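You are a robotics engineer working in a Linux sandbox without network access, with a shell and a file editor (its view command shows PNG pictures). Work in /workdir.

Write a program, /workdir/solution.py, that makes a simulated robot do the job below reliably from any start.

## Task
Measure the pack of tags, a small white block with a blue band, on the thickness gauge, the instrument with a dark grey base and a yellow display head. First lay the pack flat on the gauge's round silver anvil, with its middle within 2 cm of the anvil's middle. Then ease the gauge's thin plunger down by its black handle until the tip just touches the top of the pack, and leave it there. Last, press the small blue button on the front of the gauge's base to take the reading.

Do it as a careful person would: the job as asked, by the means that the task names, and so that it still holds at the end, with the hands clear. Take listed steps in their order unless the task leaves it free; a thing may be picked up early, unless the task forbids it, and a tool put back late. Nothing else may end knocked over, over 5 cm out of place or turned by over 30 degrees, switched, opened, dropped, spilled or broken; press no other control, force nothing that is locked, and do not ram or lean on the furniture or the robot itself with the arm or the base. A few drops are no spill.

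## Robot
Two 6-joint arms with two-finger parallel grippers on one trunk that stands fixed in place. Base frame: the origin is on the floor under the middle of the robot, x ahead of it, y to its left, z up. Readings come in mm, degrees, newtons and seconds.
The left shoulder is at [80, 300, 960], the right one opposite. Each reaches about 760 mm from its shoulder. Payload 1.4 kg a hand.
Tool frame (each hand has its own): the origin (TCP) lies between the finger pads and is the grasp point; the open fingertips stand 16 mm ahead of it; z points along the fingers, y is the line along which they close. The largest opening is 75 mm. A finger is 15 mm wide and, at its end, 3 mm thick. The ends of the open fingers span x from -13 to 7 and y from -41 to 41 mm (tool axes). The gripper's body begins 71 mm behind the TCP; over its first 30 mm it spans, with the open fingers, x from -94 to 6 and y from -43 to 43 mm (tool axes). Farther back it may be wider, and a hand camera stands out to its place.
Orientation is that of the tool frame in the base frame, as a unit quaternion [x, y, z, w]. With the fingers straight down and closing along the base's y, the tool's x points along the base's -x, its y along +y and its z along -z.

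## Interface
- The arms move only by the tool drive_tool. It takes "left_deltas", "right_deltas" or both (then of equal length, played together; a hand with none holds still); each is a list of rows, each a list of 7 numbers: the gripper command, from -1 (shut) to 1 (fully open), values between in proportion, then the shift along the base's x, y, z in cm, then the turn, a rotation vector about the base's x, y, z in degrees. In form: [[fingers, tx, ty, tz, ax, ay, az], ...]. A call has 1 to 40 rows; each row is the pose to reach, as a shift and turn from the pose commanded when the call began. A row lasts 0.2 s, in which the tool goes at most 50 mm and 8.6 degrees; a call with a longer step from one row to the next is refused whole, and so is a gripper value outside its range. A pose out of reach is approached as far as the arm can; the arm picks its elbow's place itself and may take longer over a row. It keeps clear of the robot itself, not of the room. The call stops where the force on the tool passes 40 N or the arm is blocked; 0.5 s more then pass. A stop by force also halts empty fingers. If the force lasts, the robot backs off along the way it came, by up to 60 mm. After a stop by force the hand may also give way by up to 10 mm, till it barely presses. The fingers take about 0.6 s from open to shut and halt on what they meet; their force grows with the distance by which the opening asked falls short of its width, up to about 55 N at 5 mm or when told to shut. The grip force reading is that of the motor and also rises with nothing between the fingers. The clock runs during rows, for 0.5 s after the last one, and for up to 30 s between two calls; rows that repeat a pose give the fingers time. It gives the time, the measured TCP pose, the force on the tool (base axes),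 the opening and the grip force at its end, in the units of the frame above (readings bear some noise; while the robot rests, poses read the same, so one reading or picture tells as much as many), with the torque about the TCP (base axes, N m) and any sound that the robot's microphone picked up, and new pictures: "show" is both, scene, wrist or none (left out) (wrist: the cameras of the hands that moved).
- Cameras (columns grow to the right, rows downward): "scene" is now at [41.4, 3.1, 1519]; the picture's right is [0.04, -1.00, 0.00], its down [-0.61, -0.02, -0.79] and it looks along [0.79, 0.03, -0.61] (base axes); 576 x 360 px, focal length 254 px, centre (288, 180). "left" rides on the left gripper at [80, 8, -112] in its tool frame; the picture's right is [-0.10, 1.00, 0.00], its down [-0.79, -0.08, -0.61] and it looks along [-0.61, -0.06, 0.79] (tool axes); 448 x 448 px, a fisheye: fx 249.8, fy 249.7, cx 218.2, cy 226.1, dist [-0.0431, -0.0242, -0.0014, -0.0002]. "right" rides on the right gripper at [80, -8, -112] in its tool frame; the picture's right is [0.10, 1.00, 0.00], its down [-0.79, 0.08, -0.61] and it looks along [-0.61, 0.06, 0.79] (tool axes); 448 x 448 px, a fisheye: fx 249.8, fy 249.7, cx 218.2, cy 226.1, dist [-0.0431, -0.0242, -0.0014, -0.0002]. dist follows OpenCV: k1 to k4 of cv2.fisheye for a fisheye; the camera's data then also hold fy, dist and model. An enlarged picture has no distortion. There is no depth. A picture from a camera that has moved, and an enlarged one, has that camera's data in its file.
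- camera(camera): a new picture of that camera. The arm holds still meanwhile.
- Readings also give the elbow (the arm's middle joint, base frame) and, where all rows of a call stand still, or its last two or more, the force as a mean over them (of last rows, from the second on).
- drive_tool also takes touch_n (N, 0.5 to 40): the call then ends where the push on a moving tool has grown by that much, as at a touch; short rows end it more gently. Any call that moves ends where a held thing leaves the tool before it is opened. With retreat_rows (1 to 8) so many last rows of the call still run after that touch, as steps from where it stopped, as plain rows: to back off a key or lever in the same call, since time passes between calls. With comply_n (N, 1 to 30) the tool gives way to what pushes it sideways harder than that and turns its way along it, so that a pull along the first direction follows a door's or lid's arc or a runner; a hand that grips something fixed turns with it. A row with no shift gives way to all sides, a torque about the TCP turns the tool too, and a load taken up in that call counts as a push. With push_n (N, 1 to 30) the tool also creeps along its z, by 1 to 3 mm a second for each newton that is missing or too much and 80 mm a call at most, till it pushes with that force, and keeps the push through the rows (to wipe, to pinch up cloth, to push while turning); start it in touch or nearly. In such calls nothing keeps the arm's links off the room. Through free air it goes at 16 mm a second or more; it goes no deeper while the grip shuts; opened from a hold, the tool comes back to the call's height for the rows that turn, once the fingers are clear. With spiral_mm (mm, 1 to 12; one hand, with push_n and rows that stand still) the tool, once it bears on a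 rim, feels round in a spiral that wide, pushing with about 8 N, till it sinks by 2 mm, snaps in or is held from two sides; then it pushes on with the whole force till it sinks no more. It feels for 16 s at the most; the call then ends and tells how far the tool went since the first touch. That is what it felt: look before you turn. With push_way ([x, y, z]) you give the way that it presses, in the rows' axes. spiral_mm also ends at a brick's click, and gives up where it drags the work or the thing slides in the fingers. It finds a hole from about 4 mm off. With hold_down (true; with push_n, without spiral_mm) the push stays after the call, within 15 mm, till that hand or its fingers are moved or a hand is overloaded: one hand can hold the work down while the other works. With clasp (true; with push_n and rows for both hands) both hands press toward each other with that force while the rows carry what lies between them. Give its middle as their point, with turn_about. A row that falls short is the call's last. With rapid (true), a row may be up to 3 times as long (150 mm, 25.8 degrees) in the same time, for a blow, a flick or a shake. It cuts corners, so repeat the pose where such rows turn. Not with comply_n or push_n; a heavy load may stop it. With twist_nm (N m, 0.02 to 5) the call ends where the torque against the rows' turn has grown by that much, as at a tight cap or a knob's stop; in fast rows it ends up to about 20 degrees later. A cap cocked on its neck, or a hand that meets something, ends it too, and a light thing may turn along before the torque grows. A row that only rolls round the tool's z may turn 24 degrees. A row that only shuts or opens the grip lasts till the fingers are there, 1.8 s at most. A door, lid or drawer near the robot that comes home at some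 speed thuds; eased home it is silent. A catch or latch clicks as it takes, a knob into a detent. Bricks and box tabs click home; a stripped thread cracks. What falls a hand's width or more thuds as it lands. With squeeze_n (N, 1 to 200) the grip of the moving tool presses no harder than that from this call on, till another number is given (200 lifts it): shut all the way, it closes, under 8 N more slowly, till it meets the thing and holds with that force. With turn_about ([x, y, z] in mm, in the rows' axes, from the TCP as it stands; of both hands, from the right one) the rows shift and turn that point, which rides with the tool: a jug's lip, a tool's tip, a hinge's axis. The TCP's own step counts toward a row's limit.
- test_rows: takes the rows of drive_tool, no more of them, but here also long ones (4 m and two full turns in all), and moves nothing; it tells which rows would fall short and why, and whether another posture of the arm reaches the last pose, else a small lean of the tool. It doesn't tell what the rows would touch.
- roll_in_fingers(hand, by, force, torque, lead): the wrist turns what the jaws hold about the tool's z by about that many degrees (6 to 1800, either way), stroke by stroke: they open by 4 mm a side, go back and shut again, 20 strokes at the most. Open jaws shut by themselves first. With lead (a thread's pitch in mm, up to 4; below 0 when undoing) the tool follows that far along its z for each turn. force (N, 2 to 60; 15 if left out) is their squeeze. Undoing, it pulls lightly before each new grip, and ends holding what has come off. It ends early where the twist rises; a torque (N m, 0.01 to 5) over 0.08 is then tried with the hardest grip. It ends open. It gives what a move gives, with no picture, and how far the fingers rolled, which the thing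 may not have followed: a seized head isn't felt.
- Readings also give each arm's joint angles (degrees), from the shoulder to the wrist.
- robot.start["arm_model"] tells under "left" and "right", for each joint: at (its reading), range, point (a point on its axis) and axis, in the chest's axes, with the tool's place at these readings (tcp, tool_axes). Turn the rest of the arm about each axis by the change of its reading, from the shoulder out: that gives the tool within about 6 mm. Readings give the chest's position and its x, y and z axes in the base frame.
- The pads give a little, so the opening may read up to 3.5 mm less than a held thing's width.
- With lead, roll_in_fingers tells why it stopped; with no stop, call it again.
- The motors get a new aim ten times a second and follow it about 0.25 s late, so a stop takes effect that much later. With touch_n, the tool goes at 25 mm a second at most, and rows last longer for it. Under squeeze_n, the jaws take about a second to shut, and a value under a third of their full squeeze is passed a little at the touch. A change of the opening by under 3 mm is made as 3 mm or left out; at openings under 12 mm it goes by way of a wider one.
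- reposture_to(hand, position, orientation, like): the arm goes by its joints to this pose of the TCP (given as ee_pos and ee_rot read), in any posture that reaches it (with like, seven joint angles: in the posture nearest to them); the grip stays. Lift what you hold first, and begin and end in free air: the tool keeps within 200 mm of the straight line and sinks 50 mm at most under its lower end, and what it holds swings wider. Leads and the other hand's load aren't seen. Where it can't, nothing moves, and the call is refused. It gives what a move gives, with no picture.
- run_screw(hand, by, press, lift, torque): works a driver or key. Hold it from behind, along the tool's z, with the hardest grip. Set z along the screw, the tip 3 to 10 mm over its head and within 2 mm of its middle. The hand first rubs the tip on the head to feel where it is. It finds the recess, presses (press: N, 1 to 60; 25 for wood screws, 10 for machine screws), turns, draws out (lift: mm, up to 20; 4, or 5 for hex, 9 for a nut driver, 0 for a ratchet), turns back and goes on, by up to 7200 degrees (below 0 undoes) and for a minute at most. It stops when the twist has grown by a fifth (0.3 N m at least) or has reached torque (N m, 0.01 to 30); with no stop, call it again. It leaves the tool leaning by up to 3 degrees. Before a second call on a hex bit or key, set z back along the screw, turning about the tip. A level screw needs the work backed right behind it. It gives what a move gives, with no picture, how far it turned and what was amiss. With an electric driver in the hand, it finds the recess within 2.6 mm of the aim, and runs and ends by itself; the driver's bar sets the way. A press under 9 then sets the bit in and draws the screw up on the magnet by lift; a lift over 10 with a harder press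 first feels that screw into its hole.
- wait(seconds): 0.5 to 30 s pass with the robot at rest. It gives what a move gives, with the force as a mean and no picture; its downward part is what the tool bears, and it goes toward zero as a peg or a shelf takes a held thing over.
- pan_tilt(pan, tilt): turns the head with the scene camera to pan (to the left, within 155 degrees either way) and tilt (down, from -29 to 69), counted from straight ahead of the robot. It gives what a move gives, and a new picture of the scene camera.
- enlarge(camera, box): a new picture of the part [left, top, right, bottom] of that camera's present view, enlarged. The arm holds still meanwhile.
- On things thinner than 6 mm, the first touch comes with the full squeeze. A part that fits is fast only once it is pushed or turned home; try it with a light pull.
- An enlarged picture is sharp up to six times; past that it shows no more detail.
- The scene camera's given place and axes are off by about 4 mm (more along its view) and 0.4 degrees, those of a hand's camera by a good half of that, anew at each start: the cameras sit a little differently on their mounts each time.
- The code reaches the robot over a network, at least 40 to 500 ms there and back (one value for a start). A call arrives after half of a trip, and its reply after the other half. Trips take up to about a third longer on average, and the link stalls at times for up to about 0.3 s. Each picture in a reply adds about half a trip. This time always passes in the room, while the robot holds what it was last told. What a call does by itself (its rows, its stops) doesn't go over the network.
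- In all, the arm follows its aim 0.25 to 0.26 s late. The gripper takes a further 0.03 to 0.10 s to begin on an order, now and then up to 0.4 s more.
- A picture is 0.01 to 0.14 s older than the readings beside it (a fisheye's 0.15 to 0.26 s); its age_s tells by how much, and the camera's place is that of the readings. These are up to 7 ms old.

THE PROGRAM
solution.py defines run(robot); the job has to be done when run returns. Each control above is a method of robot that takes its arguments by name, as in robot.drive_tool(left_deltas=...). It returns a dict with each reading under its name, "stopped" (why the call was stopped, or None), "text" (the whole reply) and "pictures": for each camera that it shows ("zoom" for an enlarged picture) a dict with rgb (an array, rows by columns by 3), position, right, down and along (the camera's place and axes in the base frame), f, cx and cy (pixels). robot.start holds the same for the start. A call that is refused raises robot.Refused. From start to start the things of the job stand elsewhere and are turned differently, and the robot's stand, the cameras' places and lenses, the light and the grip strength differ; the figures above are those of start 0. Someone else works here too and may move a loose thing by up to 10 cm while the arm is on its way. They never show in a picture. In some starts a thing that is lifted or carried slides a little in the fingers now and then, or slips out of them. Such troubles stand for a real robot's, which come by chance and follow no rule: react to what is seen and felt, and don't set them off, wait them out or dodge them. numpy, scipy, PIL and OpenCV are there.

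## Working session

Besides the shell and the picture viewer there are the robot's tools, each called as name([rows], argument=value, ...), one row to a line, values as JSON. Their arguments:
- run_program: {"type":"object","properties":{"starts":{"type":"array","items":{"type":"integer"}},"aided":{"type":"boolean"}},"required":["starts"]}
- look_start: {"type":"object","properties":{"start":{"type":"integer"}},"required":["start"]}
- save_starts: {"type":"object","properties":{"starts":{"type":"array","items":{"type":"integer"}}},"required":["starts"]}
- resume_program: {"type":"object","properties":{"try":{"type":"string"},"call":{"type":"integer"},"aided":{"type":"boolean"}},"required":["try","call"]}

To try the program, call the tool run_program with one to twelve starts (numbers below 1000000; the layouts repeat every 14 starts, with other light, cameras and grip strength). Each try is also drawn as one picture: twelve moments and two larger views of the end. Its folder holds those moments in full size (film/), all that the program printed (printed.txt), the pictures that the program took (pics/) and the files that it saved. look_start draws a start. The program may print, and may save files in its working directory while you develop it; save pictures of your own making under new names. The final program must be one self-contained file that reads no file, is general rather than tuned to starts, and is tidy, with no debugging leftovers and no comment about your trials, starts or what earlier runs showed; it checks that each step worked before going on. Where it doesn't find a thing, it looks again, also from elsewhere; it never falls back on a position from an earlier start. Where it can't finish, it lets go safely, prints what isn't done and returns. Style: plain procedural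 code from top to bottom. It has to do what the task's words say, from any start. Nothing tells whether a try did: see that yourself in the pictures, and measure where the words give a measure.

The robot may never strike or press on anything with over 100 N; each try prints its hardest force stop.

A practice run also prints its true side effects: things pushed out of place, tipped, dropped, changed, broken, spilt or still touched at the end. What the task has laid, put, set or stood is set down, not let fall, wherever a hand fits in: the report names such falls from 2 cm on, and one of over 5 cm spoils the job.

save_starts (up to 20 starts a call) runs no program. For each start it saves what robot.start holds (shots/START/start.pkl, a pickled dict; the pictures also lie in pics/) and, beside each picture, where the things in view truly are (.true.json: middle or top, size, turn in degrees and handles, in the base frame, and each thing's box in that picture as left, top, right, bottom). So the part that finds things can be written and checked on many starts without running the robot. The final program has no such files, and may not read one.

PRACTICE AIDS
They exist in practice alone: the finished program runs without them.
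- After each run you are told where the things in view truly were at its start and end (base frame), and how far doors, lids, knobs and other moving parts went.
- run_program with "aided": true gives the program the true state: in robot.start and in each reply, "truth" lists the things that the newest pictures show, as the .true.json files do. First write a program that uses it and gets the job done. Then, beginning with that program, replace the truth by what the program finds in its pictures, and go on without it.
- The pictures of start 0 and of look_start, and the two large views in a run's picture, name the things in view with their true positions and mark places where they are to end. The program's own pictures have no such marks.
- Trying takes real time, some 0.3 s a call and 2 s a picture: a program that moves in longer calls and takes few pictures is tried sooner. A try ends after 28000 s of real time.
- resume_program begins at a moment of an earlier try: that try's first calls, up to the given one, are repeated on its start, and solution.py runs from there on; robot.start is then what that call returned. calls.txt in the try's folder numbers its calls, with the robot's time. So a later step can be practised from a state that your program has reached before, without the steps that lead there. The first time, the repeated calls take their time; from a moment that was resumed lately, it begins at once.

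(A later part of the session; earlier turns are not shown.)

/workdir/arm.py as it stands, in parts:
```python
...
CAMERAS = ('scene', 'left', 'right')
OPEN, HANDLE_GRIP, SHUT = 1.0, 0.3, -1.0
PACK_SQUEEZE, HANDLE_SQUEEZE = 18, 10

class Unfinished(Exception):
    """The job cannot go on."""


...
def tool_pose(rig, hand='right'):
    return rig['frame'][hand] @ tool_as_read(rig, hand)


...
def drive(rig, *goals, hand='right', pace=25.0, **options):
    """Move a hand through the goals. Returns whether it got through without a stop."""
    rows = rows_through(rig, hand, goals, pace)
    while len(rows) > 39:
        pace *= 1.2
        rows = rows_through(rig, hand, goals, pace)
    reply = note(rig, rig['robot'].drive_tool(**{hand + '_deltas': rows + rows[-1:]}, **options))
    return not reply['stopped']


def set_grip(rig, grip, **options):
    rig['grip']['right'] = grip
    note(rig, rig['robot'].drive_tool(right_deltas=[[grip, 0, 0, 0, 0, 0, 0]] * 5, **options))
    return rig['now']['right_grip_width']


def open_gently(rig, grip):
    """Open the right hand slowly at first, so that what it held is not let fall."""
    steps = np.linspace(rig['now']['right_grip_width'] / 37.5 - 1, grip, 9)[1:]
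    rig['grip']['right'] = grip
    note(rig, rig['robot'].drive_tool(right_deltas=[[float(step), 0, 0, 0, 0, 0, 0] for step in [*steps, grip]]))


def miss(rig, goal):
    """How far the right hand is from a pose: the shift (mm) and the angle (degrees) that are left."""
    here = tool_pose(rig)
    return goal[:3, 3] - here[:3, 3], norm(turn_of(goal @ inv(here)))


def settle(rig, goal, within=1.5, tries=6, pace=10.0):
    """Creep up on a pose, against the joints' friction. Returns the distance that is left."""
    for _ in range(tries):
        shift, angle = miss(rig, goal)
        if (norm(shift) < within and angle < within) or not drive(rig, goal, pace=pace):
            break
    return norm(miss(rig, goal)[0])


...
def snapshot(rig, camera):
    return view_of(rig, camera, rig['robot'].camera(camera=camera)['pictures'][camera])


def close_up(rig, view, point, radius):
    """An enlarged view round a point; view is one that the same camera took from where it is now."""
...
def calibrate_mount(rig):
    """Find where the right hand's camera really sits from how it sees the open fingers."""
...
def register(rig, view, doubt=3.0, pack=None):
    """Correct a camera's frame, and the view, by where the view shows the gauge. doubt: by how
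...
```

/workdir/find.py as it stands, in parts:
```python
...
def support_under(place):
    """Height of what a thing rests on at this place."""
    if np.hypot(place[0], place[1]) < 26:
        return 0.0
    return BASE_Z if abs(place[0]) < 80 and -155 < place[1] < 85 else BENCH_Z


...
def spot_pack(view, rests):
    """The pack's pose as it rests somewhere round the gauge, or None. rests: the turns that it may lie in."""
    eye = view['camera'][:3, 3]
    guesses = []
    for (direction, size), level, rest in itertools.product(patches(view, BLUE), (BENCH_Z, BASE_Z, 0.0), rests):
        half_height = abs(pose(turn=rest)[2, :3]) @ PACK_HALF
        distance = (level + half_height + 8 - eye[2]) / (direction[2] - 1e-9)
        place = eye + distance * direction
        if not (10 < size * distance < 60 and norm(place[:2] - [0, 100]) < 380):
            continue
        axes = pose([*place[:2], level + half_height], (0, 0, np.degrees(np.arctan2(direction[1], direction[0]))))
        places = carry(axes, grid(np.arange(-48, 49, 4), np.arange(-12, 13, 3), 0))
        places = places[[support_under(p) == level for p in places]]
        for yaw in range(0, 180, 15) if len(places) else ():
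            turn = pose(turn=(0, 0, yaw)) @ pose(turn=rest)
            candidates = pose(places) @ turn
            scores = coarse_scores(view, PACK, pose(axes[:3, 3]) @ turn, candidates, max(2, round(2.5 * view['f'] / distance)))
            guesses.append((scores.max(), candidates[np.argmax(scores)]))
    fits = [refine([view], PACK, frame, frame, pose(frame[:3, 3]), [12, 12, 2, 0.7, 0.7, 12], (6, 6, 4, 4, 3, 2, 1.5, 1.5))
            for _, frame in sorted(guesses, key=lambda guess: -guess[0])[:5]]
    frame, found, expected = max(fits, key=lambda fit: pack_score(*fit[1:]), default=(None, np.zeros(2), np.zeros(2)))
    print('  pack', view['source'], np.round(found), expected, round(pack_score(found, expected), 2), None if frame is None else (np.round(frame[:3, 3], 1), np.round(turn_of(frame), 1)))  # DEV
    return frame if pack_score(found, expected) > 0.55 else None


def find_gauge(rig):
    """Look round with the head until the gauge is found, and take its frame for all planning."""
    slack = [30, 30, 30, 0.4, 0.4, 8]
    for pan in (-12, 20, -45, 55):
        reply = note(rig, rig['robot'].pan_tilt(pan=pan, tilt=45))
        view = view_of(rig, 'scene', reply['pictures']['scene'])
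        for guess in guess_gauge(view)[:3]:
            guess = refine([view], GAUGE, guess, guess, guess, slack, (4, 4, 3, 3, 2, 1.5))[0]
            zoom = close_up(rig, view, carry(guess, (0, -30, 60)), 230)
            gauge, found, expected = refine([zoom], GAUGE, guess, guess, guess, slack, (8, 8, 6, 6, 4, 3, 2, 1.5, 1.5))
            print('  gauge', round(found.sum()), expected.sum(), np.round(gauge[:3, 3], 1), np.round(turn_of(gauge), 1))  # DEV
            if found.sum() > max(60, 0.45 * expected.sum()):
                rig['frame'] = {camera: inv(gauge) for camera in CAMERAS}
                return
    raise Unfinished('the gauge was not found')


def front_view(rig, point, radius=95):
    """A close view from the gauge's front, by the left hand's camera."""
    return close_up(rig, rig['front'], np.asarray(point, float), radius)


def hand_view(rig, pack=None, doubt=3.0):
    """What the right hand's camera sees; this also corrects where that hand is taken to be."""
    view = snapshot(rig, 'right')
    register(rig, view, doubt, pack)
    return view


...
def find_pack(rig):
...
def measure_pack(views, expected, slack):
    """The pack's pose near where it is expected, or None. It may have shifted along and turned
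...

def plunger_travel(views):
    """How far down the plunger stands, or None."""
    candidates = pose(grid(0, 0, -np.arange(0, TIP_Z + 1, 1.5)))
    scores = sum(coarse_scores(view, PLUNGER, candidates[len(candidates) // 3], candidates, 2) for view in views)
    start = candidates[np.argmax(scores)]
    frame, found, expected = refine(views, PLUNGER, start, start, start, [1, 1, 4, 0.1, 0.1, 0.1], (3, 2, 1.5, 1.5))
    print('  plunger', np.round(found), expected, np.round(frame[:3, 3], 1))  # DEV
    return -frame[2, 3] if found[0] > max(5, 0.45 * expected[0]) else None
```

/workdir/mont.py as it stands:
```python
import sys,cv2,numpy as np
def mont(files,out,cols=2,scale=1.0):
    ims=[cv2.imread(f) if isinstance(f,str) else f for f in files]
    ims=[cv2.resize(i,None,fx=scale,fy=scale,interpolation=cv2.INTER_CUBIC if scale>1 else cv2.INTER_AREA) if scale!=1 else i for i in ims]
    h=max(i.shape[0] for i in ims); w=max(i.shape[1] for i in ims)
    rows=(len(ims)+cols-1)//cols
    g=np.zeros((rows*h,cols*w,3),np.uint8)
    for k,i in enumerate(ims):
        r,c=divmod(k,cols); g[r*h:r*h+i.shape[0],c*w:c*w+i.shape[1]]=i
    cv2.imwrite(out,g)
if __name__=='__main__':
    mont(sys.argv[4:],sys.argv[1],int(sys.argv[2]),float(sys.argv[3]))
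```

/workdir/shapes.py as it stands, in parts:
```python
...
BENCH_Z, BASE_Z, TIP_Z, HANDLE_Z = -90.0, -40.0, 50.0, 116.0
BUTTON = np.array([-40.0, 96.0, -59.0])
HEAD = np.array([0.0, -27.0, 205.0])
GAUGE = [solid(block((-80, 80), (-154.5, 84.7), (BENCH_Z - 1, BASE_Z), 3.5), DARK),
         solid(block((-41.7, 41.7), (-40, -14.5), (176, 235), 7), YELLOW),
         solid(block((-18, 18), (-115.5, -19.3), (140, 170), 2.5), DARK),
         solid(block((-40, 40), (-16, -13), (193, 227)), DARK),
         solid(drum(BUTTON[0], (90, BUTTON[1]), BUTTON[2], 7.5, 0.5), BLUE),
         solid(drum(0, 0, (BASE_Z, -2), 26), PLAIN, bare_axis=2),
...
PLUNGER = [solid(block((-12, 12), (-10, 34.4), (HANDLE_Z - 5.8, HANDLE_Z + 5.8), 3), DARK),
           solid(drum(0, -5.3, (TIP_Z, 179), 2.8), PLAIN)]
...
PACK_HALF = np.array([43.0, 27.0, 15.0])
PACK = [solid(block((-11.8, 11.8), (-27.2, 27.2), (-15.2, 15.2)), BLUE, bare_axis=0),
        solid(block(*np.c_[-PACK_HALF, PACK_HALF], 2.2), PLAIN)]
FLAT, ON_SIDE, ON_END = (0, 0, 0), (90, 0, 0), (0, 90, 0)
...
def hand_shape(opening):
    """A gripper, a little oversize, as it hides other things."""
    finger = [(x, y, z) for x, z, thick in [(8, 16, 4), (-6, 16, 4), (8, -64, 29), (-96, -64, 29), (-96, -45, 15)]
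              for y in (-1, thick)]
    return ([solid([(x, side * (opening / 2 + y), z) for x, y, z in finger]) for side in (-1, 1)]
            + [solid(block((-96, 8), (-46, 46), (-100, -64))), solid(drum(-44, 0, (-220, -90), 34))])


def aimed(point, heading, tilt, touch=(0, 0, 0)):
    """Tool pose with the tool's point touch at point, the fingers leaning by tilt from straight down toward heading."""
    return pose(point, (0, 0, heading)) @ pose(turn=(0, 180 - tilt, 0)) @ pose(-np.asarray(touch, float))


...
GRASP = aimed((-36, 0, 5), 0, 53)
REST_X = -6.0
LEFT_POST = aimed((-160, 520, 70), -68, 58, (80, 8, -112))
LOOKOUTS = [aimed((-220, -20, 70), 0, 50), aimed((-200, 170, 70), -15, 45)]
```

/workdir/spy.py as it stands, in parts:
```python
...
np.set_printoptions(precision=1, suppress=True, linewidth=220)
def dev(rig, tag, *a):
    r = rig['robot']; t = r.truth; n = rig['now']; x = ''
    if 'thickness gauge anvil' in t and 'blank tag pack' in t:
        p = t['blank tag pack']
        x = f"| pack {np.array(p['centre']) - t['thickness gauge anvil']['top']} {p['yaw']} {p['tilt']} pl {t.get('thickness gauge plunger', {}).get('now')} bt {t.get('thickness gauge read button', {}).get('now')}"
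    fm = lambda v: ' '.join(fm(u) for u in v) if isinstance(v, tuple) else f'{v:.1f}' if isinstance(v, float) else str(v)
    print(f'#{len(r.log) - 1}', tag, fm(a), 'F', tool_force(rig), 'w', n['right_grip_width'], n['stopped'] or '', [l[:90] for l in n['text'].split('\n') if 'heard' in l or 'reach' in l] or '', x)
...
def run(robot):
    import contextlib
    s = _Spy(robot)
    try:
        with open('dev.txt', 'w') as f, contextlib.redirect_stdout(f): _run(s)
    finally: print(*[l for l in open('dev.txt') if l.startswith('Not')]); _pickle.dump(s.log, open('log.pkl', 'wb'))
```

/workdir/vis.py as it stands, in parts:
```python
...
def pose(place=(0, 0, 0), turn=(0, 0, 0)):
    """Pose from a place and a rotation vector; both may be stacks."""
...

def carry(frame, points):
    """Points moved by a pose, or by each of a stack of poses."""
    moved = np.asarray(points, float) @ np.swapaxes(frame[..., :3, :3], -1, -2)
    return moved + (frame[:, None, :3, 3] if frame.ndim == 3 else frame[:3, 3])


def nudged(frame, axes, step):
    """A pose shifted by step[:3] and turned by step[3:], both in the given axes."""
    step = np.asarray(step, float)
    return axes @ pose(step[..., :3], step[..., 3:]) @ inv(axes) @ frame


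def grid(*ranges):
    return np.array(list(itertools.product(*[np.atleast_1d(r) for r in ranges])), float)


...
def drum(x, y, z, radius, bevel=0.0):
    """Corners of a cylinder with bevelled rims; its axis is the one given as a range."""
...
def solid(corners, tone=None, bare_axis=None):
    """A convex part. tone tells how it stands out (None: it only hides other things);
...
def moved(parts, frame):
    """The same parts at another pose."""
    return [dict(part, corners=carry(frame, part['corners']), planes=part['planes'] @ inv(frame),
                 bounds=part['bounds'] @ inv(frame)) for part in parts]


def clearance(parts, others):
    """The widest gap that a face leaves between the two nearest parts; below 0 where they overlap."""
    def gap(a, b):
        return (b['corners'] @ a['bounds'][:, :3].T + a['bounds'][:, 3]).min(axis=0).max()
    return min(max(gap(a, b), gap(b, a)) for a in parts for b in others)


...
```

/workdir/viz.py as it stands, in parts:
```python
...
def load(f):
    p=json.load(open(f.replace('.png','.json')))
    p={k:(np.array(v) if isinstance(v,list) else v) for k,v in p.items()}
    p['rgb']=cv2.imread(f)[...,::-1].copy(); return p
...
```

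View /workdir/m.png

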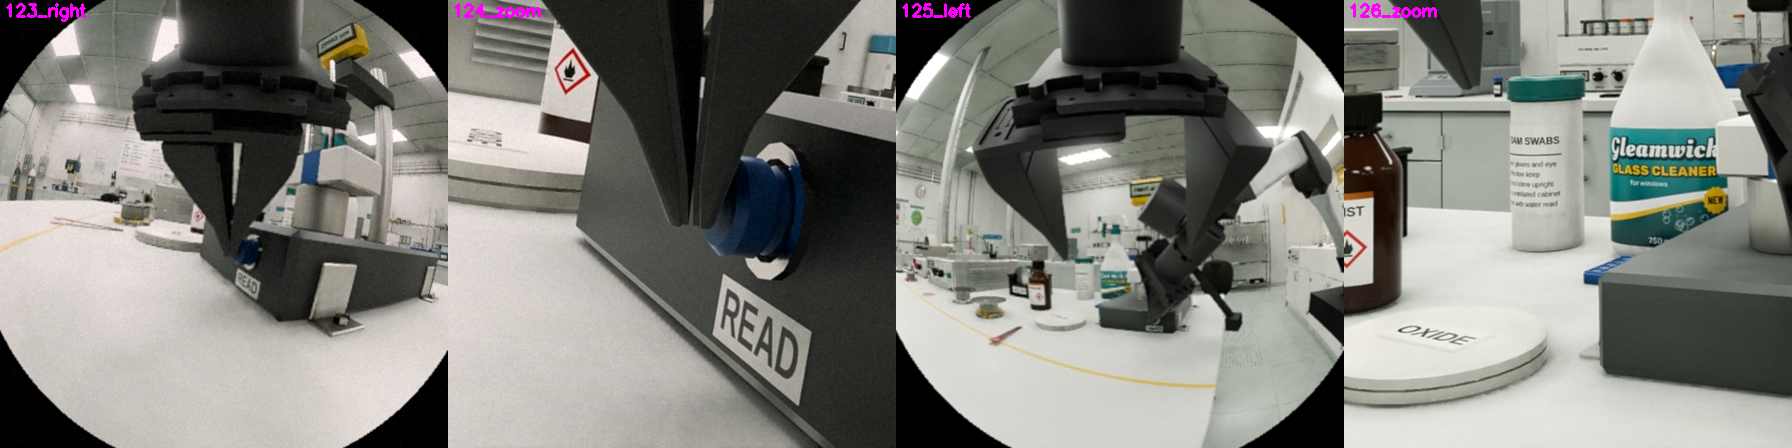

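```bash
cd /workdir; python3 - <<'E'
import pickle
L=pickle.load(open('/workdir/runs/010_start4/log.pkl','rb'))
print([k for k in L[92][2] if not k.startswith(('left','right'))], L[92][2].get('heard'))
E
cat > job.py <<'E'


# ---------------------------------------------------------------- the pack

def levelled(pack):
    """The pose of a pack that lies flat, with z up and x pointing away from the robot."""
    return pose(pack[:3, 3], (0, 0, (heading_of(pack[:, 0]) + 70) % 180 - 70))


def holding_pack(rig):
    return abs(rig['now']['right_grip_width'] - 2 * PACK_HALF[1]) < 5


def can_grasp(pack):
    """Whether the pack lies flat and so that the open hand gets at its near end."""
    end = levelled(pack)
    hands = [moved(hand_shape(75), end @ pose(off) @ GRASP) for off in STAND_OFFS + [(0, 0, 0)]]
    dev0('clear', [round(clearance(hand, GAUGE + PLUNGER)) for hand in hands])  # DEV
    return (abs(pack[2, 2]) > 0.95 and heading_of(end[:, 0]) > -35
            and min(clearance(hand, GAUGE + PLUNGER) for hand in hands) > 3)


def look_from_near(rig, pack):
    """The pack as the right hand's camera sees it now, even if it has been moved."""
    view = hand_view(rig)
    spotted = spot_pack(view, [FLAT])
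    guess = pack if spotted is None else spotted
    pack = measure_pack([close_up(rig, view, guess[:3, 3], 75)], guess, [6, 4, 2, 0.7, 0.7, 5])
    if pack is None:
        raise Setback('the pack is not where it was seen')
    return pack


def approach_pack(rig, pack):
    """Bring the open hand over the pack's near end, looking again on the way.
    Returns the pack's pose, and stops short where there is no room to grasp it."""
    stage = 0
    for _ in range(8):
        if stage == len(STAND_OFFS) or not can_grasp(pack):
            return pack
        goal = levelled(pack) @ pose(STAND_OFFS[stage]) @ GRASP
        if stage == 0:
            travel(rig, goal)
        else:
            settle(rig, goal, within=4, tries=3, pace=15)
        before, pack = pack, look_from_near(rig, pack)
        stage = stage + 1 if norm(pack[:3, 3] - before[:3, 3]) < 20 else 0
    raise Setback('the pack does not stay in one place')


def slide_pack(rig, pack):
    """Draw the pack into the open with the fingertips on its top."""
    top = pack[:3, 3] + [0, 4, abs(pack[2, :3]) @ PACK_HALF]
    way = np.r_[CLEAR_SPOT[:2] - top[:2], 0]
    way *= min(1, 70 / norm(way))
    rig['grip']['right'] = -0.4
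    travel(rig, aimed(top + [0, 0, 35], 0, 45, (7, 0, 14)))
    hand_view(rig)
    settle(rig, aimed(top + [0, 0, 6], 0, 45, (7, 0, 14)), within=3, tries=4)
    dev(rig, 'over', miss(rig, aimed(top, 0, 45, (7, 0, 14))))  # DEV
    push = dict(push_n=4, push_way=[0, 0, -1])
    drive(rig, *[tool_pose(rig)] * 5, **push)
    dev(rig, 'pushed', miss(rig, aimed(top, 0, 45, (7, 0, 14))))  # DEV
    drive(rig, pose(way) @ tool_pose(rig), pace=4, show='wrist', **push)
    dev(rig, 'slid', way, miss(rig, aimed(top, 0, 45, (7, 0, 14))))  # DEV
    rig['grip']['right'] = -0.4
    drive(rig, pose((0, 0, 60)) @ tool_pose(rig), pace=15, show='wrist')
    dev(rig, 'up')  # DEV
    rig['grip']['right'] = OPEN


def pick_pack(rig, pack):
    """Take the pack by its near end and lift it; rig['held'] is then its pose in the tool's frame."""
    pack = levelled(pack)
    settle(rig, pack @ pose((-4, 0, 16)) @ GRASP, within=3, tries=3)
    settle(rig, pack @ GRASP, within=2, pace=6)
    set_grip(rig, SHUT, squeeze_n=PACK_SQUEEZE)
    dev(rig, 'shut', miss(rig, pack @ GRASP))  # DEV
    if not holding_pack(rig):
        raise Setback('the fingers did not close on the pack')
    beside = inv(pack) @ tool_pose(rig)
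    rig['held'] = inv(aimed(beside[:3, 3] * [1, 0, 1], 0, np.degrees(np.arctan2(beside[0, 2], -beside[2, 2]))))
    drive(rig, pose((0, 0, max(10, -8 - pack[2, 3]))) @ tool_pose(rig), pace=12)
    dev(rig, 'lifted')  # DEV


def check_held(rig):
    """See how the pack sits in the fingers now."""
    if not holding_pack(rig):
        raise Setback('the pack has left the fingers')
    hand_view(rig, tool_pose(rig) @ rig['held'])
    expected = tool_pose(rig) @ rig['held']
    pack = measure_pack([front_view(rig, expected[:3, 3])], expected, [10, 0.5, 10, 0.5, 12, 0.5])
    dev(rig, 'held')  # DEV
    if pack is None:
        raise Setback('the pack is not seen in the fingers')
    rig['held'] = inv(tool_pose(rig)) @ pack


def release_pack(rig):
    open_gently(rig, OPEN)
    rig['held'] = None
    dev(rig, 'opened')  # DEV
    back_away(rig)


def put_on_anvil(rig):
    """Carry the pack in from the gauge's front, between anvil and plunger, and set it down."""
    drive(rig, *[pose(place) @ inv(rig['held']) for place in ((-25, 100, 5), (-25, 72, 22))], pace=15)
    for place, within in (((-15, 68, 25), 4), ((REST_X, 32, 24), 4), ((REST_X, 0, 22), 3), ((REST_X, 0, 15.5), 1.5)):
        check_held(rig)
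        goal = pose(place) @ inv(rig['held'])
        room = clearance(moved(hand_shape(54), goal), GAUGE + PLUNGER)
        if room < 2:
            raise Setback('the pack has slid too far in the fingers')
        settle(rig, goal, within, pace=6)
        dev(rig, 'settled', miss(rig, goal), room)  # DEV
    check_held(rig)
    pack = tool_pose(rig) @ rig['held']
    if norm(pack[:2, 3]) > 15 or pack[2, 3] > PACK_HALF[2] + 8:
        raise Setback('the pack did not get onto the anvil')
    release_pack(rig)


def lay_pack(rig):
    pack = approach_pack(rig, find_pack(rig))
    if can_grasp(pack):
        pick_pack(rig, pack)
        put_on_anvil(rig)
    else:
        slide_pack(rig, pack)


# ---------------------------------------------------------------- the plunger and the button

def handle_pose(drop, back=0.0):
    """The right hand on its side, one finger over and one under the plunger's handle."""
    return aimed((-4, 22, HANDLE_Z - drop), -20, 90, (0, 0, back)) @ pose(turn=(0, 0, 90))


def move_plunger(rig, drop, goal, pack=None):
    """Take the plunger by its handle from drop to where it stops, near goal. It falls when it is
    left alone on the way, so it is held all along."""
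    rig['grip']['right'] = HANDLE_GRIP
    travel(rig, handle_pose(drop, 110))
    hand_view(rig, pack, doubt=5)
    for back in (50, 20, 0):
        drive(rig, handle_pose(drop - 1, back), pace=10)
        hand_view(rig, pack)
        settle(rig, handle_pose(drop - 1, back), within=4 if back else 2)
        dev(rig, 'handle', miss(rig, handle_pose(drop - 1, back)))  # DEV
    if not 8 < set_grip(rig, SHUT, squeeze_n=HANDLE_SQUEEZE) < 16:
        raise Setback("the fingers did not close on the plunger's handle")
    way, start = np.sign(drop - goal), tool_pose(rig)
    for _ in range(12 + int(abs(goal - drop) / 2)):
        before = tool_pose(rig)
        drive(rig, pose((0, 0, 3 * way)) @ before, pace=1)
        step, gone = [way * (tool_pose(rig) - earlier)[2, 3] for earlier in (before, start)]
        dev(rig, 'down', gone)  # DEV
        if gone > abs(goal - drop) - 3 and step < 0.7:
            break
    open_gently(rig, HANDLE_GRIP)
    drive(rig, tool_pose(rig) @ pose((0, 0, -110)), pace=12)


def button_pose(off):
    """The flank of the shut fingers, off mm in front of the button."""
    return aimed(BUTTON + [0, off, 0], -22, 50, (-3, -4.5, 5))


def press_button(rig, pack):
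    rig['grip']['right'] = SHUT
    clear_of_button = pose((-35, 0, 35)) @ button_pose(35)
    travel(rig, clear_of_button)
    hand_view(rig, pack, doubt=5)
    for off in (22, 9):
        drive(rig, button_pose(off), pace=10)
        hand_view(rig, pack)
        settle(rig, button_pose(off), within=2.5)
        dev(rig, 'button', miss(rig, button_pose(off)))  # DEV
    for presses in range(1, 13):
        drive(rig, button_pose(-min(3 + presses, 9)), pace=4)
        dev(rig, 'press', miss(rig, button_pose(0)))  # DEV
        rig['read'] = 'click' in rig['now']['text']
        if rig['read']:
            break
    drive(rig, pose((-6, 20, 6)) @ tool_pose(rig), clear_of_button, pace=10)
    dev(rig, 'off', miss(rig, clear_of_button))  # DEV


# ---------------------------------------------------------------- the job

def get_ready(rig):
    """Find the gauge, post the left hand's camera in front of it and tie both hands' cameras to it."""
    calibrate_mount(rig)
    drive(rig, aimed(tool_pose(rig)[:3, 3] + [-30, -40, 70], 0, 35))
    find_gauge(rig)
    drive(rig, aimed(tool_pose(rig, 'left')[:3, 3] + [0, 0, 130], -20, 35), LEFT_POST, hand='left')
    rig['front'] = snapshot(rig, 'left')
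    if not register(rig, rig['front'], 9):
        raise Setback('the left camera does not see the gauge')
    register(rig, front_view(rig, (-15, 0, 70), 175))
    rig['front'] = snapshot(rig, 'left')
    for lookout in LOOKOUTS:
        travel(rig, lookout)
        if register(rig, snapshot(rig, 'right'), 9):
            return
    raise Setback('the right camera does not see the gauge')


def next_step(rig):
    """Look at how things stand, and do the first step that is not done yet."""
    side = hand_view(rig)
    pack = pack_on_anvil([side, front_view(rig, (0, 0, 15))])
    drop = plunger_drop([side, front_view(rig, (0, 10, 100))])
    dev(rig, 'state', pack is not None, drop)  # DEV
    if drop is None:
        raise Setback('the plunger is not seen')
    if pack is None and drop > 4:
        move_plunger(rig, drop, 0)
    elif pack is None:
        lay_pack(rig)
    elif drop < TOUCH_DROP - 2:
        move_plunger(rig, drop, TOUCH_DROP, pack)
    else:
        press_button(rig, pack)


def let_go(rig):
    """Set down what the right hand holds, and take that hand away."""
    if rig['held'] is not None and holding_pack(rig):
        here = tool_pose(rig)
        beside = pose((0, max(0, 170 - here[1, 3]), 0)) @ here
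        down = pose(CLEAR_SPOT + [0, 0, 1]) @ inv(rig['held'])
        drive(rig, beside, pose((0, 0, 40)) @ down, pace=12)
        hand_view(rig)
        settle(rig, down, within=3, pace=6)
    release_pack(rig)
    travel(rig, LOOKOUTS[0])


def run(robot):
    rig = dict(robot=robot, now=robot.start, grip=dict(left=OPEN, right=OPEN), held=None, read=False,
               frame={camera: np.eye(4) for camera in CAMERAS}, mount={camera: np.eye(4) for camera in CAMERAS})
    try:
        get_ready(rig)
        for _ in range(8):
            try:
                next_step(rig)
            except Setback as trouble:
                print('Trying again:', trouble)
                let_go(rig)
            if rig['read']:
                break
        travel(rig, LOOKOUTS[0])
        close_up(rig, rig['front'], HEAD, 60)  # DEV
    except (Setback, robot.Refused) as trouble:
        print('Stopped:', trouble)
    print('The reading is taken.' if rig['read'] else 'Not done: the reading is not taken.')
E
python3 - <<'E'
s=open('/workdir/arm.py').read()
s=s.replace('''class Unfinished(Exception):
    """The job cannot go on."""''','''class Setback(Exception):
    """A step did not work."""''')
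s=s.replace('''"""Move a hand through the goals. Returns whether it got through without a stop."""''','''"""Move a hand through the goals."""''')
s=s.replace('''    return not reply['stopped']
''','''    if reply['stopped']:
        raise Setback(f"the {hand} hand was stopped: {reply['stopped']}")
''')
s=s.replace('''    """Creep up on a pose, against the joints' friction. Returns the distance that is left."""''','''    """Creep up on a pose, against the joints' friction."""''')
s=s.replace('''        if (norm(shift) < within and angle < within) or not drive(rig, goal, pace=pace):
            break
    return norm(miss(rig, goal)[0])
''','''        if norm(shift) < within and angle < within:
            break
        drive(rig, goal, pace=pace)


def travel(rig, goal):
    """Take the right hand to a pose: above the gauge's base, and round the gauge's near front corner."""
    here = tool_pose(rig)
    start, end = [pose((0, 0, max(0, 10 - p[2, 3]))) @ p for p in (here, goal)]
    corner = [CORNER] if (here[1, 3] > 100) != (goal[1, 3] > 100) else []
    drive(rig, start, *corner, end, goal)


def back_away(rig):
    """Draw the right hand back, level at first and then upward."""
    here = tool_pose(rig)
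    back = -np.r_[here[:2, 2], 0] / norm(here[:2, 2])
    drive(rig, pose(40 * back + [0, 0, 5]) @ here, pose(90 * back + [0, 0, 30]) @ here, pace=12)
''')
open('/workdir/arm.py','w').write(s)
s=open('/workdir/vis.py').read()
s=s.replace('''def carry(''','''def heading_of(direction):
    return np.degrees(np.arctan2(direction[1], direction[0]))


def carry(''')
open('/workdir/vis.py','w').write(s)
s=open('/workdir/find.py').read()
s=s.replace('Unfinished','Setback').replace("np.degrees(np.arctan2(direction[1], direction[0]))","heading_of(direction)")
s=s.replace("def plunger_travel(views):",'''def pack_on_anvil(views):
    """The pack's pose if it lies flat on the anvil and near its middle, else None."""
    pack = measure_pack(views, pose((0, 0, PACK_HALF[2])), [9, 9, 2, 2, 2, 6])
    if pack is None or norm(pack[:2, 3]) > 17 or abs(pack[2, 3] - PACK_HALF[2]) > 4 or pack[2, 2] < 0.995:
        return None
    return pack


def plunger_drop(views):''')
open('/workdir/find.py','w').write(s)
s=open('/workdir/shapes.py').read()
s=s.replace("REST_X = -6.0\n","""STAND_OFFS = [(-55, 0, 75), (-15, 0, 42)]
REST_X = -6.0
TOUCH_DROP = TIP_Z - 2 * PACK_HALF[2]
CLEAR_SPOT = np.array([-50, 195, BENCH_Z + PACK_HALF[2]])
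CORNER = aimed((-140, 130, 50), -10, 52)
""")
s=s.replace("solid(drum(-44, 0, (-220, -90), 34))])","solid(drum(-44, 0, (-220, -90), 34))])")
open('/workdir/shapes.py','w').write(s)
s=open('/workdir/spy.py').read()
s=s.replace("def dev(rig","def dev0(*a): print('  ', *a)\ndef dev(rig")
s=s.replace("l.startswith('Not')","l.startswith(('Not', 'Try', 'Stop'))")
open('/workdir/spy.py','w').write(s)
E
cat > hack.py <<'E'

_ap, _n = approach_pack, [0]
def lay_pack(rig):
    pack = _ap(rig, find_pack(rig)); _n[0] += 1
    if _n[0] == 1:
        CLEAR_SPOT[:2] = (-10, 128); slide_pack(rig, pack); CLEAR_SPOT[:2] = (-50, 195)
    elif can_grasp(pack): pick_pack(rig, pack); put_on_anvil(rig)
    else: slide_pack(rig, pack)
E
cat vis.py shapes.py arm.py find.py job.py hack.py spy.py > solution.py; python3 -m pyflakes solution.py 2>/dev/null | head
```

```text
['stopped', 'text', 'time', 'chest position', 'chest axes', 'head pan, tilt', 'heard', 'truth', 'pictures'] click
```

run_program(starts=[12], aided=true)

```text
start 12: the program ran to its end; ended at 147 s after 110 calls; force stops 0; side effects: none; picture: runs/012_start12/film.png
truly, at the start (base frame, mm): blank tag pack middle [584.0, -10.0, 875.0], turned -180.0 degrees; thickness gauge anvil top [620.0, -175.0, 950.0], turned 90.0 degrees; thickness gauge plunger middle [620.0, -166.0, 1066.0], slid to 0.1 (shut 0.0, open 50.0); thickness gauge read button middle [580.0, -83.0, 891.0], slid to -0.0 (shut 0.0, open 3.0); tool unit top drawer middle [700.0, 139.0, 728.0], slid to 0.0 (shut 0.0, open 408.0); chip tray middle [809.0, -310.0, 864.0], turned 175.0 degrees; spray bottle middle [810.0, -380.0, 995.0], turned 180.0 degrees
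truly, at the end (base frame, mm): blank tag pack middle [614.0, -177.0, 965.0], turned -179.0 degrees; thickness gauge anvil top [620.0, -175.0, 950.0], turned 90.0 degrees; thickness gauge plunger middle [620.0, -166.0, 1046.0], slid to 20.0 (shut 0.0, open 50.0); thickness gauge read button middle [580.0, -83.0, 891.0], slid to -0.0 (shut 0.0, open 3.0); tool unit top drawer middle [700.0, 139.0, 728.0], slid to 0.0 (shut 0.0, open 408.0); wafer tweezers middle [859.0, 16.0, 864.0], turned 110.0 degrees; spray bottle middle [810.0, -380.0, 995.0], turned 180.0 degrees; chip tray middle [809.0, -310.0, 864.0], turned 175.0 degrees
truly, parts that move: thickness gauge plunger slides from 0 (shut) to 50 (open) mm: 0.1 at the start, -0 to 20 on the way, 20 at the end; thickness gauge read button slides from 0 (shut) to 3 (open) mm: -0 at the start, -0 to 3 on the way, -0 at the end; tool unit top drawer slides from 0 (shut) to 408 (open) mm: 0 at the start, 0 to 0 on the way, 0 at the end; tool unit third drawer slides from 0 (shut) to 408 (open) mm: 0 at the start, 0 to 0 on the way, 0 at the end; second spray bottle trigger turns from 0 (shut) to 20 (open) degrees: -0 at the start, -0 to -0 on the way, -0 at the end
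```

```bash
cd /workdir; grep -vE "reg |down|held|settled|handle" runs/012_start12/dev.txt | cut -c1-150 | tr -s ' ' | grep -vE "meas.*diff" | head -50
```

```text
 gauge 272 303.0 [ 622.6 -170.4 944.2] [0.4 0.4 0. ]
 plunger [ 51. 128.] [ 52. 140.] [ 0. 0.5 -0.1]
#13 state False 0.1 F [-2.6 -2.2 -2.7] w 75.0 | pack [-36. 165. -75.] -180.0 0 pl 0.1 bt -0.0
 pack scene [28. 33.] [28. 44.] 0.86 (array([-36.5, 166.1, -75.1]), array([ 0. , -0.1, 0.3]))
 clear [66, 38, 26]
 pack right [26. 32.] [26. 41.] 0.86 (array([-38.9, 165.7, -74.7]), array([-0. , -0. , 0.3]))
 clear [69, 39, 28]
 pack right [29. 37.] [30. 47.] 0.86 (array([-37.6, 165.9, -75.1]), array([ 0. , -0.3, -0.4]))
#28 over [-0.1 -0.3 -3.9] 0.2 F [5.2 3.8 0.4] w 23.0 | pack [-36. 165. -75.] 180.0 0 pl 0.1 bt -0.0
#29 pushed [-5.7 -2.9 -0.4] 2.2 F [5.6 4.2 1.7] w 23.0 | pack [-34. 166. -75.] 180.0 0 pl 0.1 bt -0.0
#30 slid [ 28.6 -42.2 0. ] [-40.7 35.6 -0.6] 5.1 F [-3.5 -1.4 3.4] w 23.0 | pack [-34. 166. -75.] 180.0 0 pl 0.1 bt -0.0
#31 up F [-7.2 -2.9 -2.4] w 23.0 | pack [-34. 166. -75.] 180.0 0 pl 0.1 bt -0.0
 plunger [12. 51.] [13. 59.] [ 0.4 -0.3 0.6]
#34 state False -0.6 F [-7.2 -2.9 -2.4] w 23.0 | pack [-34. 166. -75.] 180.0 0 pl 0.1 bt -0.0
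 pack scene [28. 32.] [28. 44.] 0.85 (array([-34.5, 166.6, -75. ]), array([-0. , -0.1, 0.3]))
 clear [65, 38, 26]
 pack right [26. 30.] [26. 41.] 0.84 (array([-36.5, 165.5, -75. ]), array([ -0.1, 0.1, 179.5]))
 clear [65, 38, 25]
 pack right [31. 39.] [31. 50.] 0.86 (array([-35.5, 166.6, -74.9]), array([ 0.1, -0.3, -0.7]))
 clear [67, 40, 27]
#48 shut [-1. 0.2 0.4] 0.3 F [-1.6 -1.2 0.9] w 54.0 | pack [-34. 166. -75.] 180.0 0 pl 0.1 bt -0.0
#49 lifted F [-6.7 -3.8 -4.7] w 53.9 | pack [-41. 161. -43.] -180.0 4 pl 0.1 bt -0.0
#66 opened F [ 3.1 0.5 -0.6] w 74.9 | pack [-6. -2. 15.] -179.0 0 pl 0.1 bt -0.0
 plunger [ 53. 131.] [ 57. 151.] [ 0.5 0.6 -0.2]
#70 state True 0.2 F [3.1 0.2 1.2] w 74.9 | pack [-6. -2. 15.] -179.0 0 pl 0.1 bt -0.0
 plunger [ 56. 126.] [ 58. 156.] [ 1.2 -0.6 -20.1]
#97 state True 20.1 F [ 3.3 0.8 -0.8] w 48.7 | pack [-6. -2. 15.] -179.0 0 pl 20.0 bt -0.0
#103 button [-0.6 0. 1.9] 0.1 F [ 4.3 2.6 -1.2] w 0.0 | pack [-6. -2. 15.] -179.0 0 pl 20.0 bt -0.0
#105 button [-1.9 -0.7 -1. ] 0.4 F [5.5 3.6 0.3] w 0.0 | pack [-6. -2. 15.] -179.0 0 pl 20.0 bt -0.0
#106 press [-2.1 -4.6 -0.8] 1.3 F [ 1.8 4.1 -1.9] w 0.0 | pack [-6. -2. 15.] -179.0 0 pl 20.0 bt 0.8
#107 press [-1. -1.9 -1.5] 1.8 F [-0.4 1.5 -3.1] w 0.0 ['heard: click'] | pack [-6. -2. 15.] -179.0 0 pl 20.0 bt 3.0
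#108 off [ 0.5 16.8 3.7] 2.6 F [ 2.3 1.9 -0.8] w 0.0 | pack [-6. -2. 15.] -179.0 0 pl 20.0 bt -0.0
The reading is taken.
```

```bash
cd /workdir; python3 - <<'E'
s=open('job.py').read()
a=s.index('def can_grasp'); b=s.index('def look_from_near')
s=s[:a]+'''def room_to_grasp(pack):
    """The least room (mm) that the open hand has on its way to the near end of a pack that lies flat."""
    hands = [moved(hand_shape(75), levelled(pack) @ pose(off) @ GRASP) for off in STAND_OFFS + [(0, 0, 0)]]
    return min(clearance(hand, GAUGE + PLUNGER) for hand in hands)


def can_grasp(pack):
    return abs(pack[2, 2]) > 0.95 and -35 < heading_of(levelled(pack)[:, 0]) < 65 and room_to_grasp(pack) > 2.5


'''+s[b:]
a=s.index('def slide_pack'); b=s.index('def pick_pack')
s=s[:a]+'''def pushes(pack):
    """Pushes at the pack's upright faces: the spot, the direction, the length and where the pack should end.
    A pack that lies flat slides and turns; one that stands on an edge tips over."""
    upright = np.argmax(abs(pack[2, :3]))
    for face, beside in itertools.permutations([axis for axis in range(3) if axis != upright]):
        for sign, share, length in grid((-1, 1), np.linspace(-0.8, 0.8, 9), (25, 45)):
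            way, lever = sign * pack[:3, face], share * PACK_HALF[beside] * pack[:3, beside]
            spot = pack[:3, 3] + lever - way * PACK_HALF[face] + [0, 0, PACK_HALF[upright] - 11]
            if upright == 2:
                spread = 40 ** 2 + lever @ lever
                turn = np.degrees(length * np.cross(lever, way) / spread)
                yield spot, way, length, nudged(pack, pose(pack[:3, 3]), np.r_[way * length * 40 ** 2 / spread, turn])
            elif face == 2 and abs(share) < 0.3 and length > 30:
                edge = pack[:3, 3] + way * PACK_HALF[face] - [0, 0, PACK_HALF[upright]]
                yield spot, way, length, nudged(pack, pose(edge), np.r_[0, 0, 0, 90 * np.cross([0, 0, 1], way)])


def plan_push(pack):
    """The push that best brings the pack to where it can be grasped: the hand's first pose and its shift."""
    plans = []
    for spot, way, length, after in pushes(pack):
        supported = all(support_under(after[:3, 3] + step) == support_under(pack[:3, 3])
                        for step in grid((-8, 8), (-8, 8), 0))
        if way[0] < -0.6 or not supported or clearance(moved(PACK[1:], pose((0, 0, 4)) @ after), GAUGE) < 0:
            continue
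        flaw = max(0, 12 - room_to_grasp(after)) + 0.25 * abs(heading_of(levelled(after)[:, 0])) + 0.1 * length * abs(way[0])
        for heading, gap in grid((-25, 0, 20), (5, 7, 10, 15)):
            start = aimed(spot - gap * way, heading, 48, FINGERTIP)
            shift = (gap + length) * way
            room = min(clearance(moved(hand_shape(0), pose(step) @ start), GAUGE + PLUNGER)
                       for step in ((0, 0, 0), (0, 0, 40), shift))
            room = min(room, 4 + clearance(moved(hand_shape(0), start), moved(PACK[1:], pack)))
            if room > 0:
                plans.append((flaw + 2 * max(0, 7 - room), start, shift, room, after))
    if not plans:
        raise Setback('the pack lies where the hand cannot get at it')
    best = min(plans, key=lambda plan: plan[0])  # DEV
    dev0('push', np.round(pack[:3, 3]), round(heading_of(levelled(pack)[:, 0])), 'cost', round(best[0], 1), 'tip', np.round(carry(best[1], FINGERTIP)), round(heading_of(best[1][:, 2])), np.round(best[2]), 'room', round(best[3], 1), 'after', np.round(best[4][:3, 3]), round(heading_of(levelled(best[4])[:, 0])))  # DEV
    return min(plans, key=lambda plan: plan[0])[1:3]


def push_pack(rig, pack):
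    """Push the pack into the open, or straight, or flat, with the shut fingertips."""
    rig['grip']['right'] = SHUT
    for rise in (60, 28):
        above = pose((0, 0, rise)) @ plan_push(pack)[0]
        if rise == 60:
            travel(rig, above)
        settle(rig, above, within=3, tries=4)
        seen = measure_pack([hand_view(rig), front_view(rig, pack[:3, 3])], pack, [2, 2, 2, 2, 2, 2])
        pack = pack if seen is None else pose(seen[:3, 3] - pack[:3, 3]) @ pack
    start, shift = plan_push(pack)
    settle(rig, pose((0, 0, 22)) @ start, within=1.5)
    dev(rig, 'over', miss(rig, start))  # DEV
    settle(rig, start, within=3, tries=3, pace=4)
    dev(rig, 'in', miss(rig, start))  # DEV
    for share in (0.25, 0.5, 0.75, 1):
        drive(rig, pose(share * shift) @ start, pace=4, show='wrist')
        dev(rig, 'push', miss(rig, pose(share * shift) @ start))  # DEV
    drive(rig, pose((0, 0, 70)) @ tool_pose(rig), pace=12)


'''+s[b:]
s=s.replace("slide_pack(rig, pack)","push_pack(rig, pack)")
s=s.replace('''    stage = 0
    for _ in range(8):
        if stage''','''    rig['grip']['right'] = OPEN
    stage = 0
    for _ in range(8):
        if stage''')
s=s.replace('''    drive(rig, pose((0, 0, max(10, -8 - pack[2, 3]))) @ tool_pose(rig), pace=12)
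    dev(rig, 'lifted')  # DEV
''','''    rig['taken from'] = pack
''')
s=s.replace('''"""Take the pack by its near end and lift it;''','''"""Take the pack by its near end;''')
s=s.replace('''    drive(rig, *[pose(place) @ inv(rig['held']) for place in ((-25, 100, 5), (-25, 72, 22))], pace=15)
''','''    drive(rig, *[pack @ inv(rig['held']) for pack in carry_way(rig['taken from'])], pace=15)
''')
s=s.replace('''def put_on_anvil''','''def carry_way(pack):
    """Poses that lead a pack from where it lies to the front of the anvil, low over what is under it."""
    if pack[1, 3] > 120:
        return [pose((0, 0, -8 - pack[2, 3])) @ pack, pose((-25, 100, 5)), pose((-25, 72, 22))]
    return [pose((0, 0, 25 - pack[2, 3])) @ pack, pose((-25, 72, 25))]


def put_on_anvil''')
a=s.index("        here = tool_pose(rig)\n        beside = pose((0, max"); b=s.index("    release_pack(rig)\n    travel(rig, LOOKOUTS[0])")
s=s[:a]+'''        home = rig['taken from']
        drive(rig, *[pack @ inv(rig['held']) for pack in carry_way(home)[::-1]], pace=12)
        hand_view(rig)
        settle(rig, pose((0, 0, 1)) @ home @ inv(rig['held']), within=3, pace=6)
'''+s[b:]
s=s.replace("rig['read'] = 'click' in rig['now']['text']","rig['read'] = 'click' in str(rig['now'].get('heard'))")
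open('job.py','w').write(s)
s=open('shapes.py').read()
s=s.replace("CLEAR_SPOT = np.array([-50, 195, BENCH_Z + PACK_HALF[2]])\n","FINGERTIP = (2, 0, 14)\n")
open('shapes.py','w').write(s)
E
cat > t4.py <<'E'
exec(open('replay.py').read())
for p,yaw,rest in [((-12,131,-75),0,FLAT),((-30,128,-75),0,FLAT),((-45,130,-75),2,FLAT),((-55,125,-75),0,FLAT),((-65,125,-75),0,FLAT),((20,125,-75),0,FLAT),((20,118,-75),0,FLAT),((40,135,-75),0,FLAT),((0,142,-75),0,FLAT),
   ((-40,180,-75),-50,FLAT),((-40,180,-75),90,FLAT),((-40,160,-75),40,FLAT),((-20,140,-63),0,ON_SIDE),((-20,104,-63),0,ON_SIDE),((-20,150,-47),0,ON_END),((-20,70,-25),0,FLAT),((-10,56,-25),0,FLAT),((-20,60,-13),0,ON_SIDE),((-20,60,3),0,ON_END),((-6,0,15),0,FLAT),((10,15,15),0,FLAT)]:
    P=pose(p,(0,0,yaw))@pose(turn=rest); t=time.time()
    print(p,yaw,rest,can_grasp(P),round(room_to_grasp(P),1),end=' ')
    if can_grasp(P): print(); continue
    try: plan_push(P)
    except Setback as e: print(e)
print(time.time()-t)
E
python3 t4.py | tr -s ' '
```

```text
Traceback (most recent call last):
  File "/workdir/t4.py", line 1, in <module>
    exec(open('replay.py').read())
    ~~~~^^^^^^^^^^^^^^^^^^^^^^^^^^
  File "<string>", line 42, in <module>
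  File "<string>", line 38, in hook
KeyError: 'plunger_travel'
```

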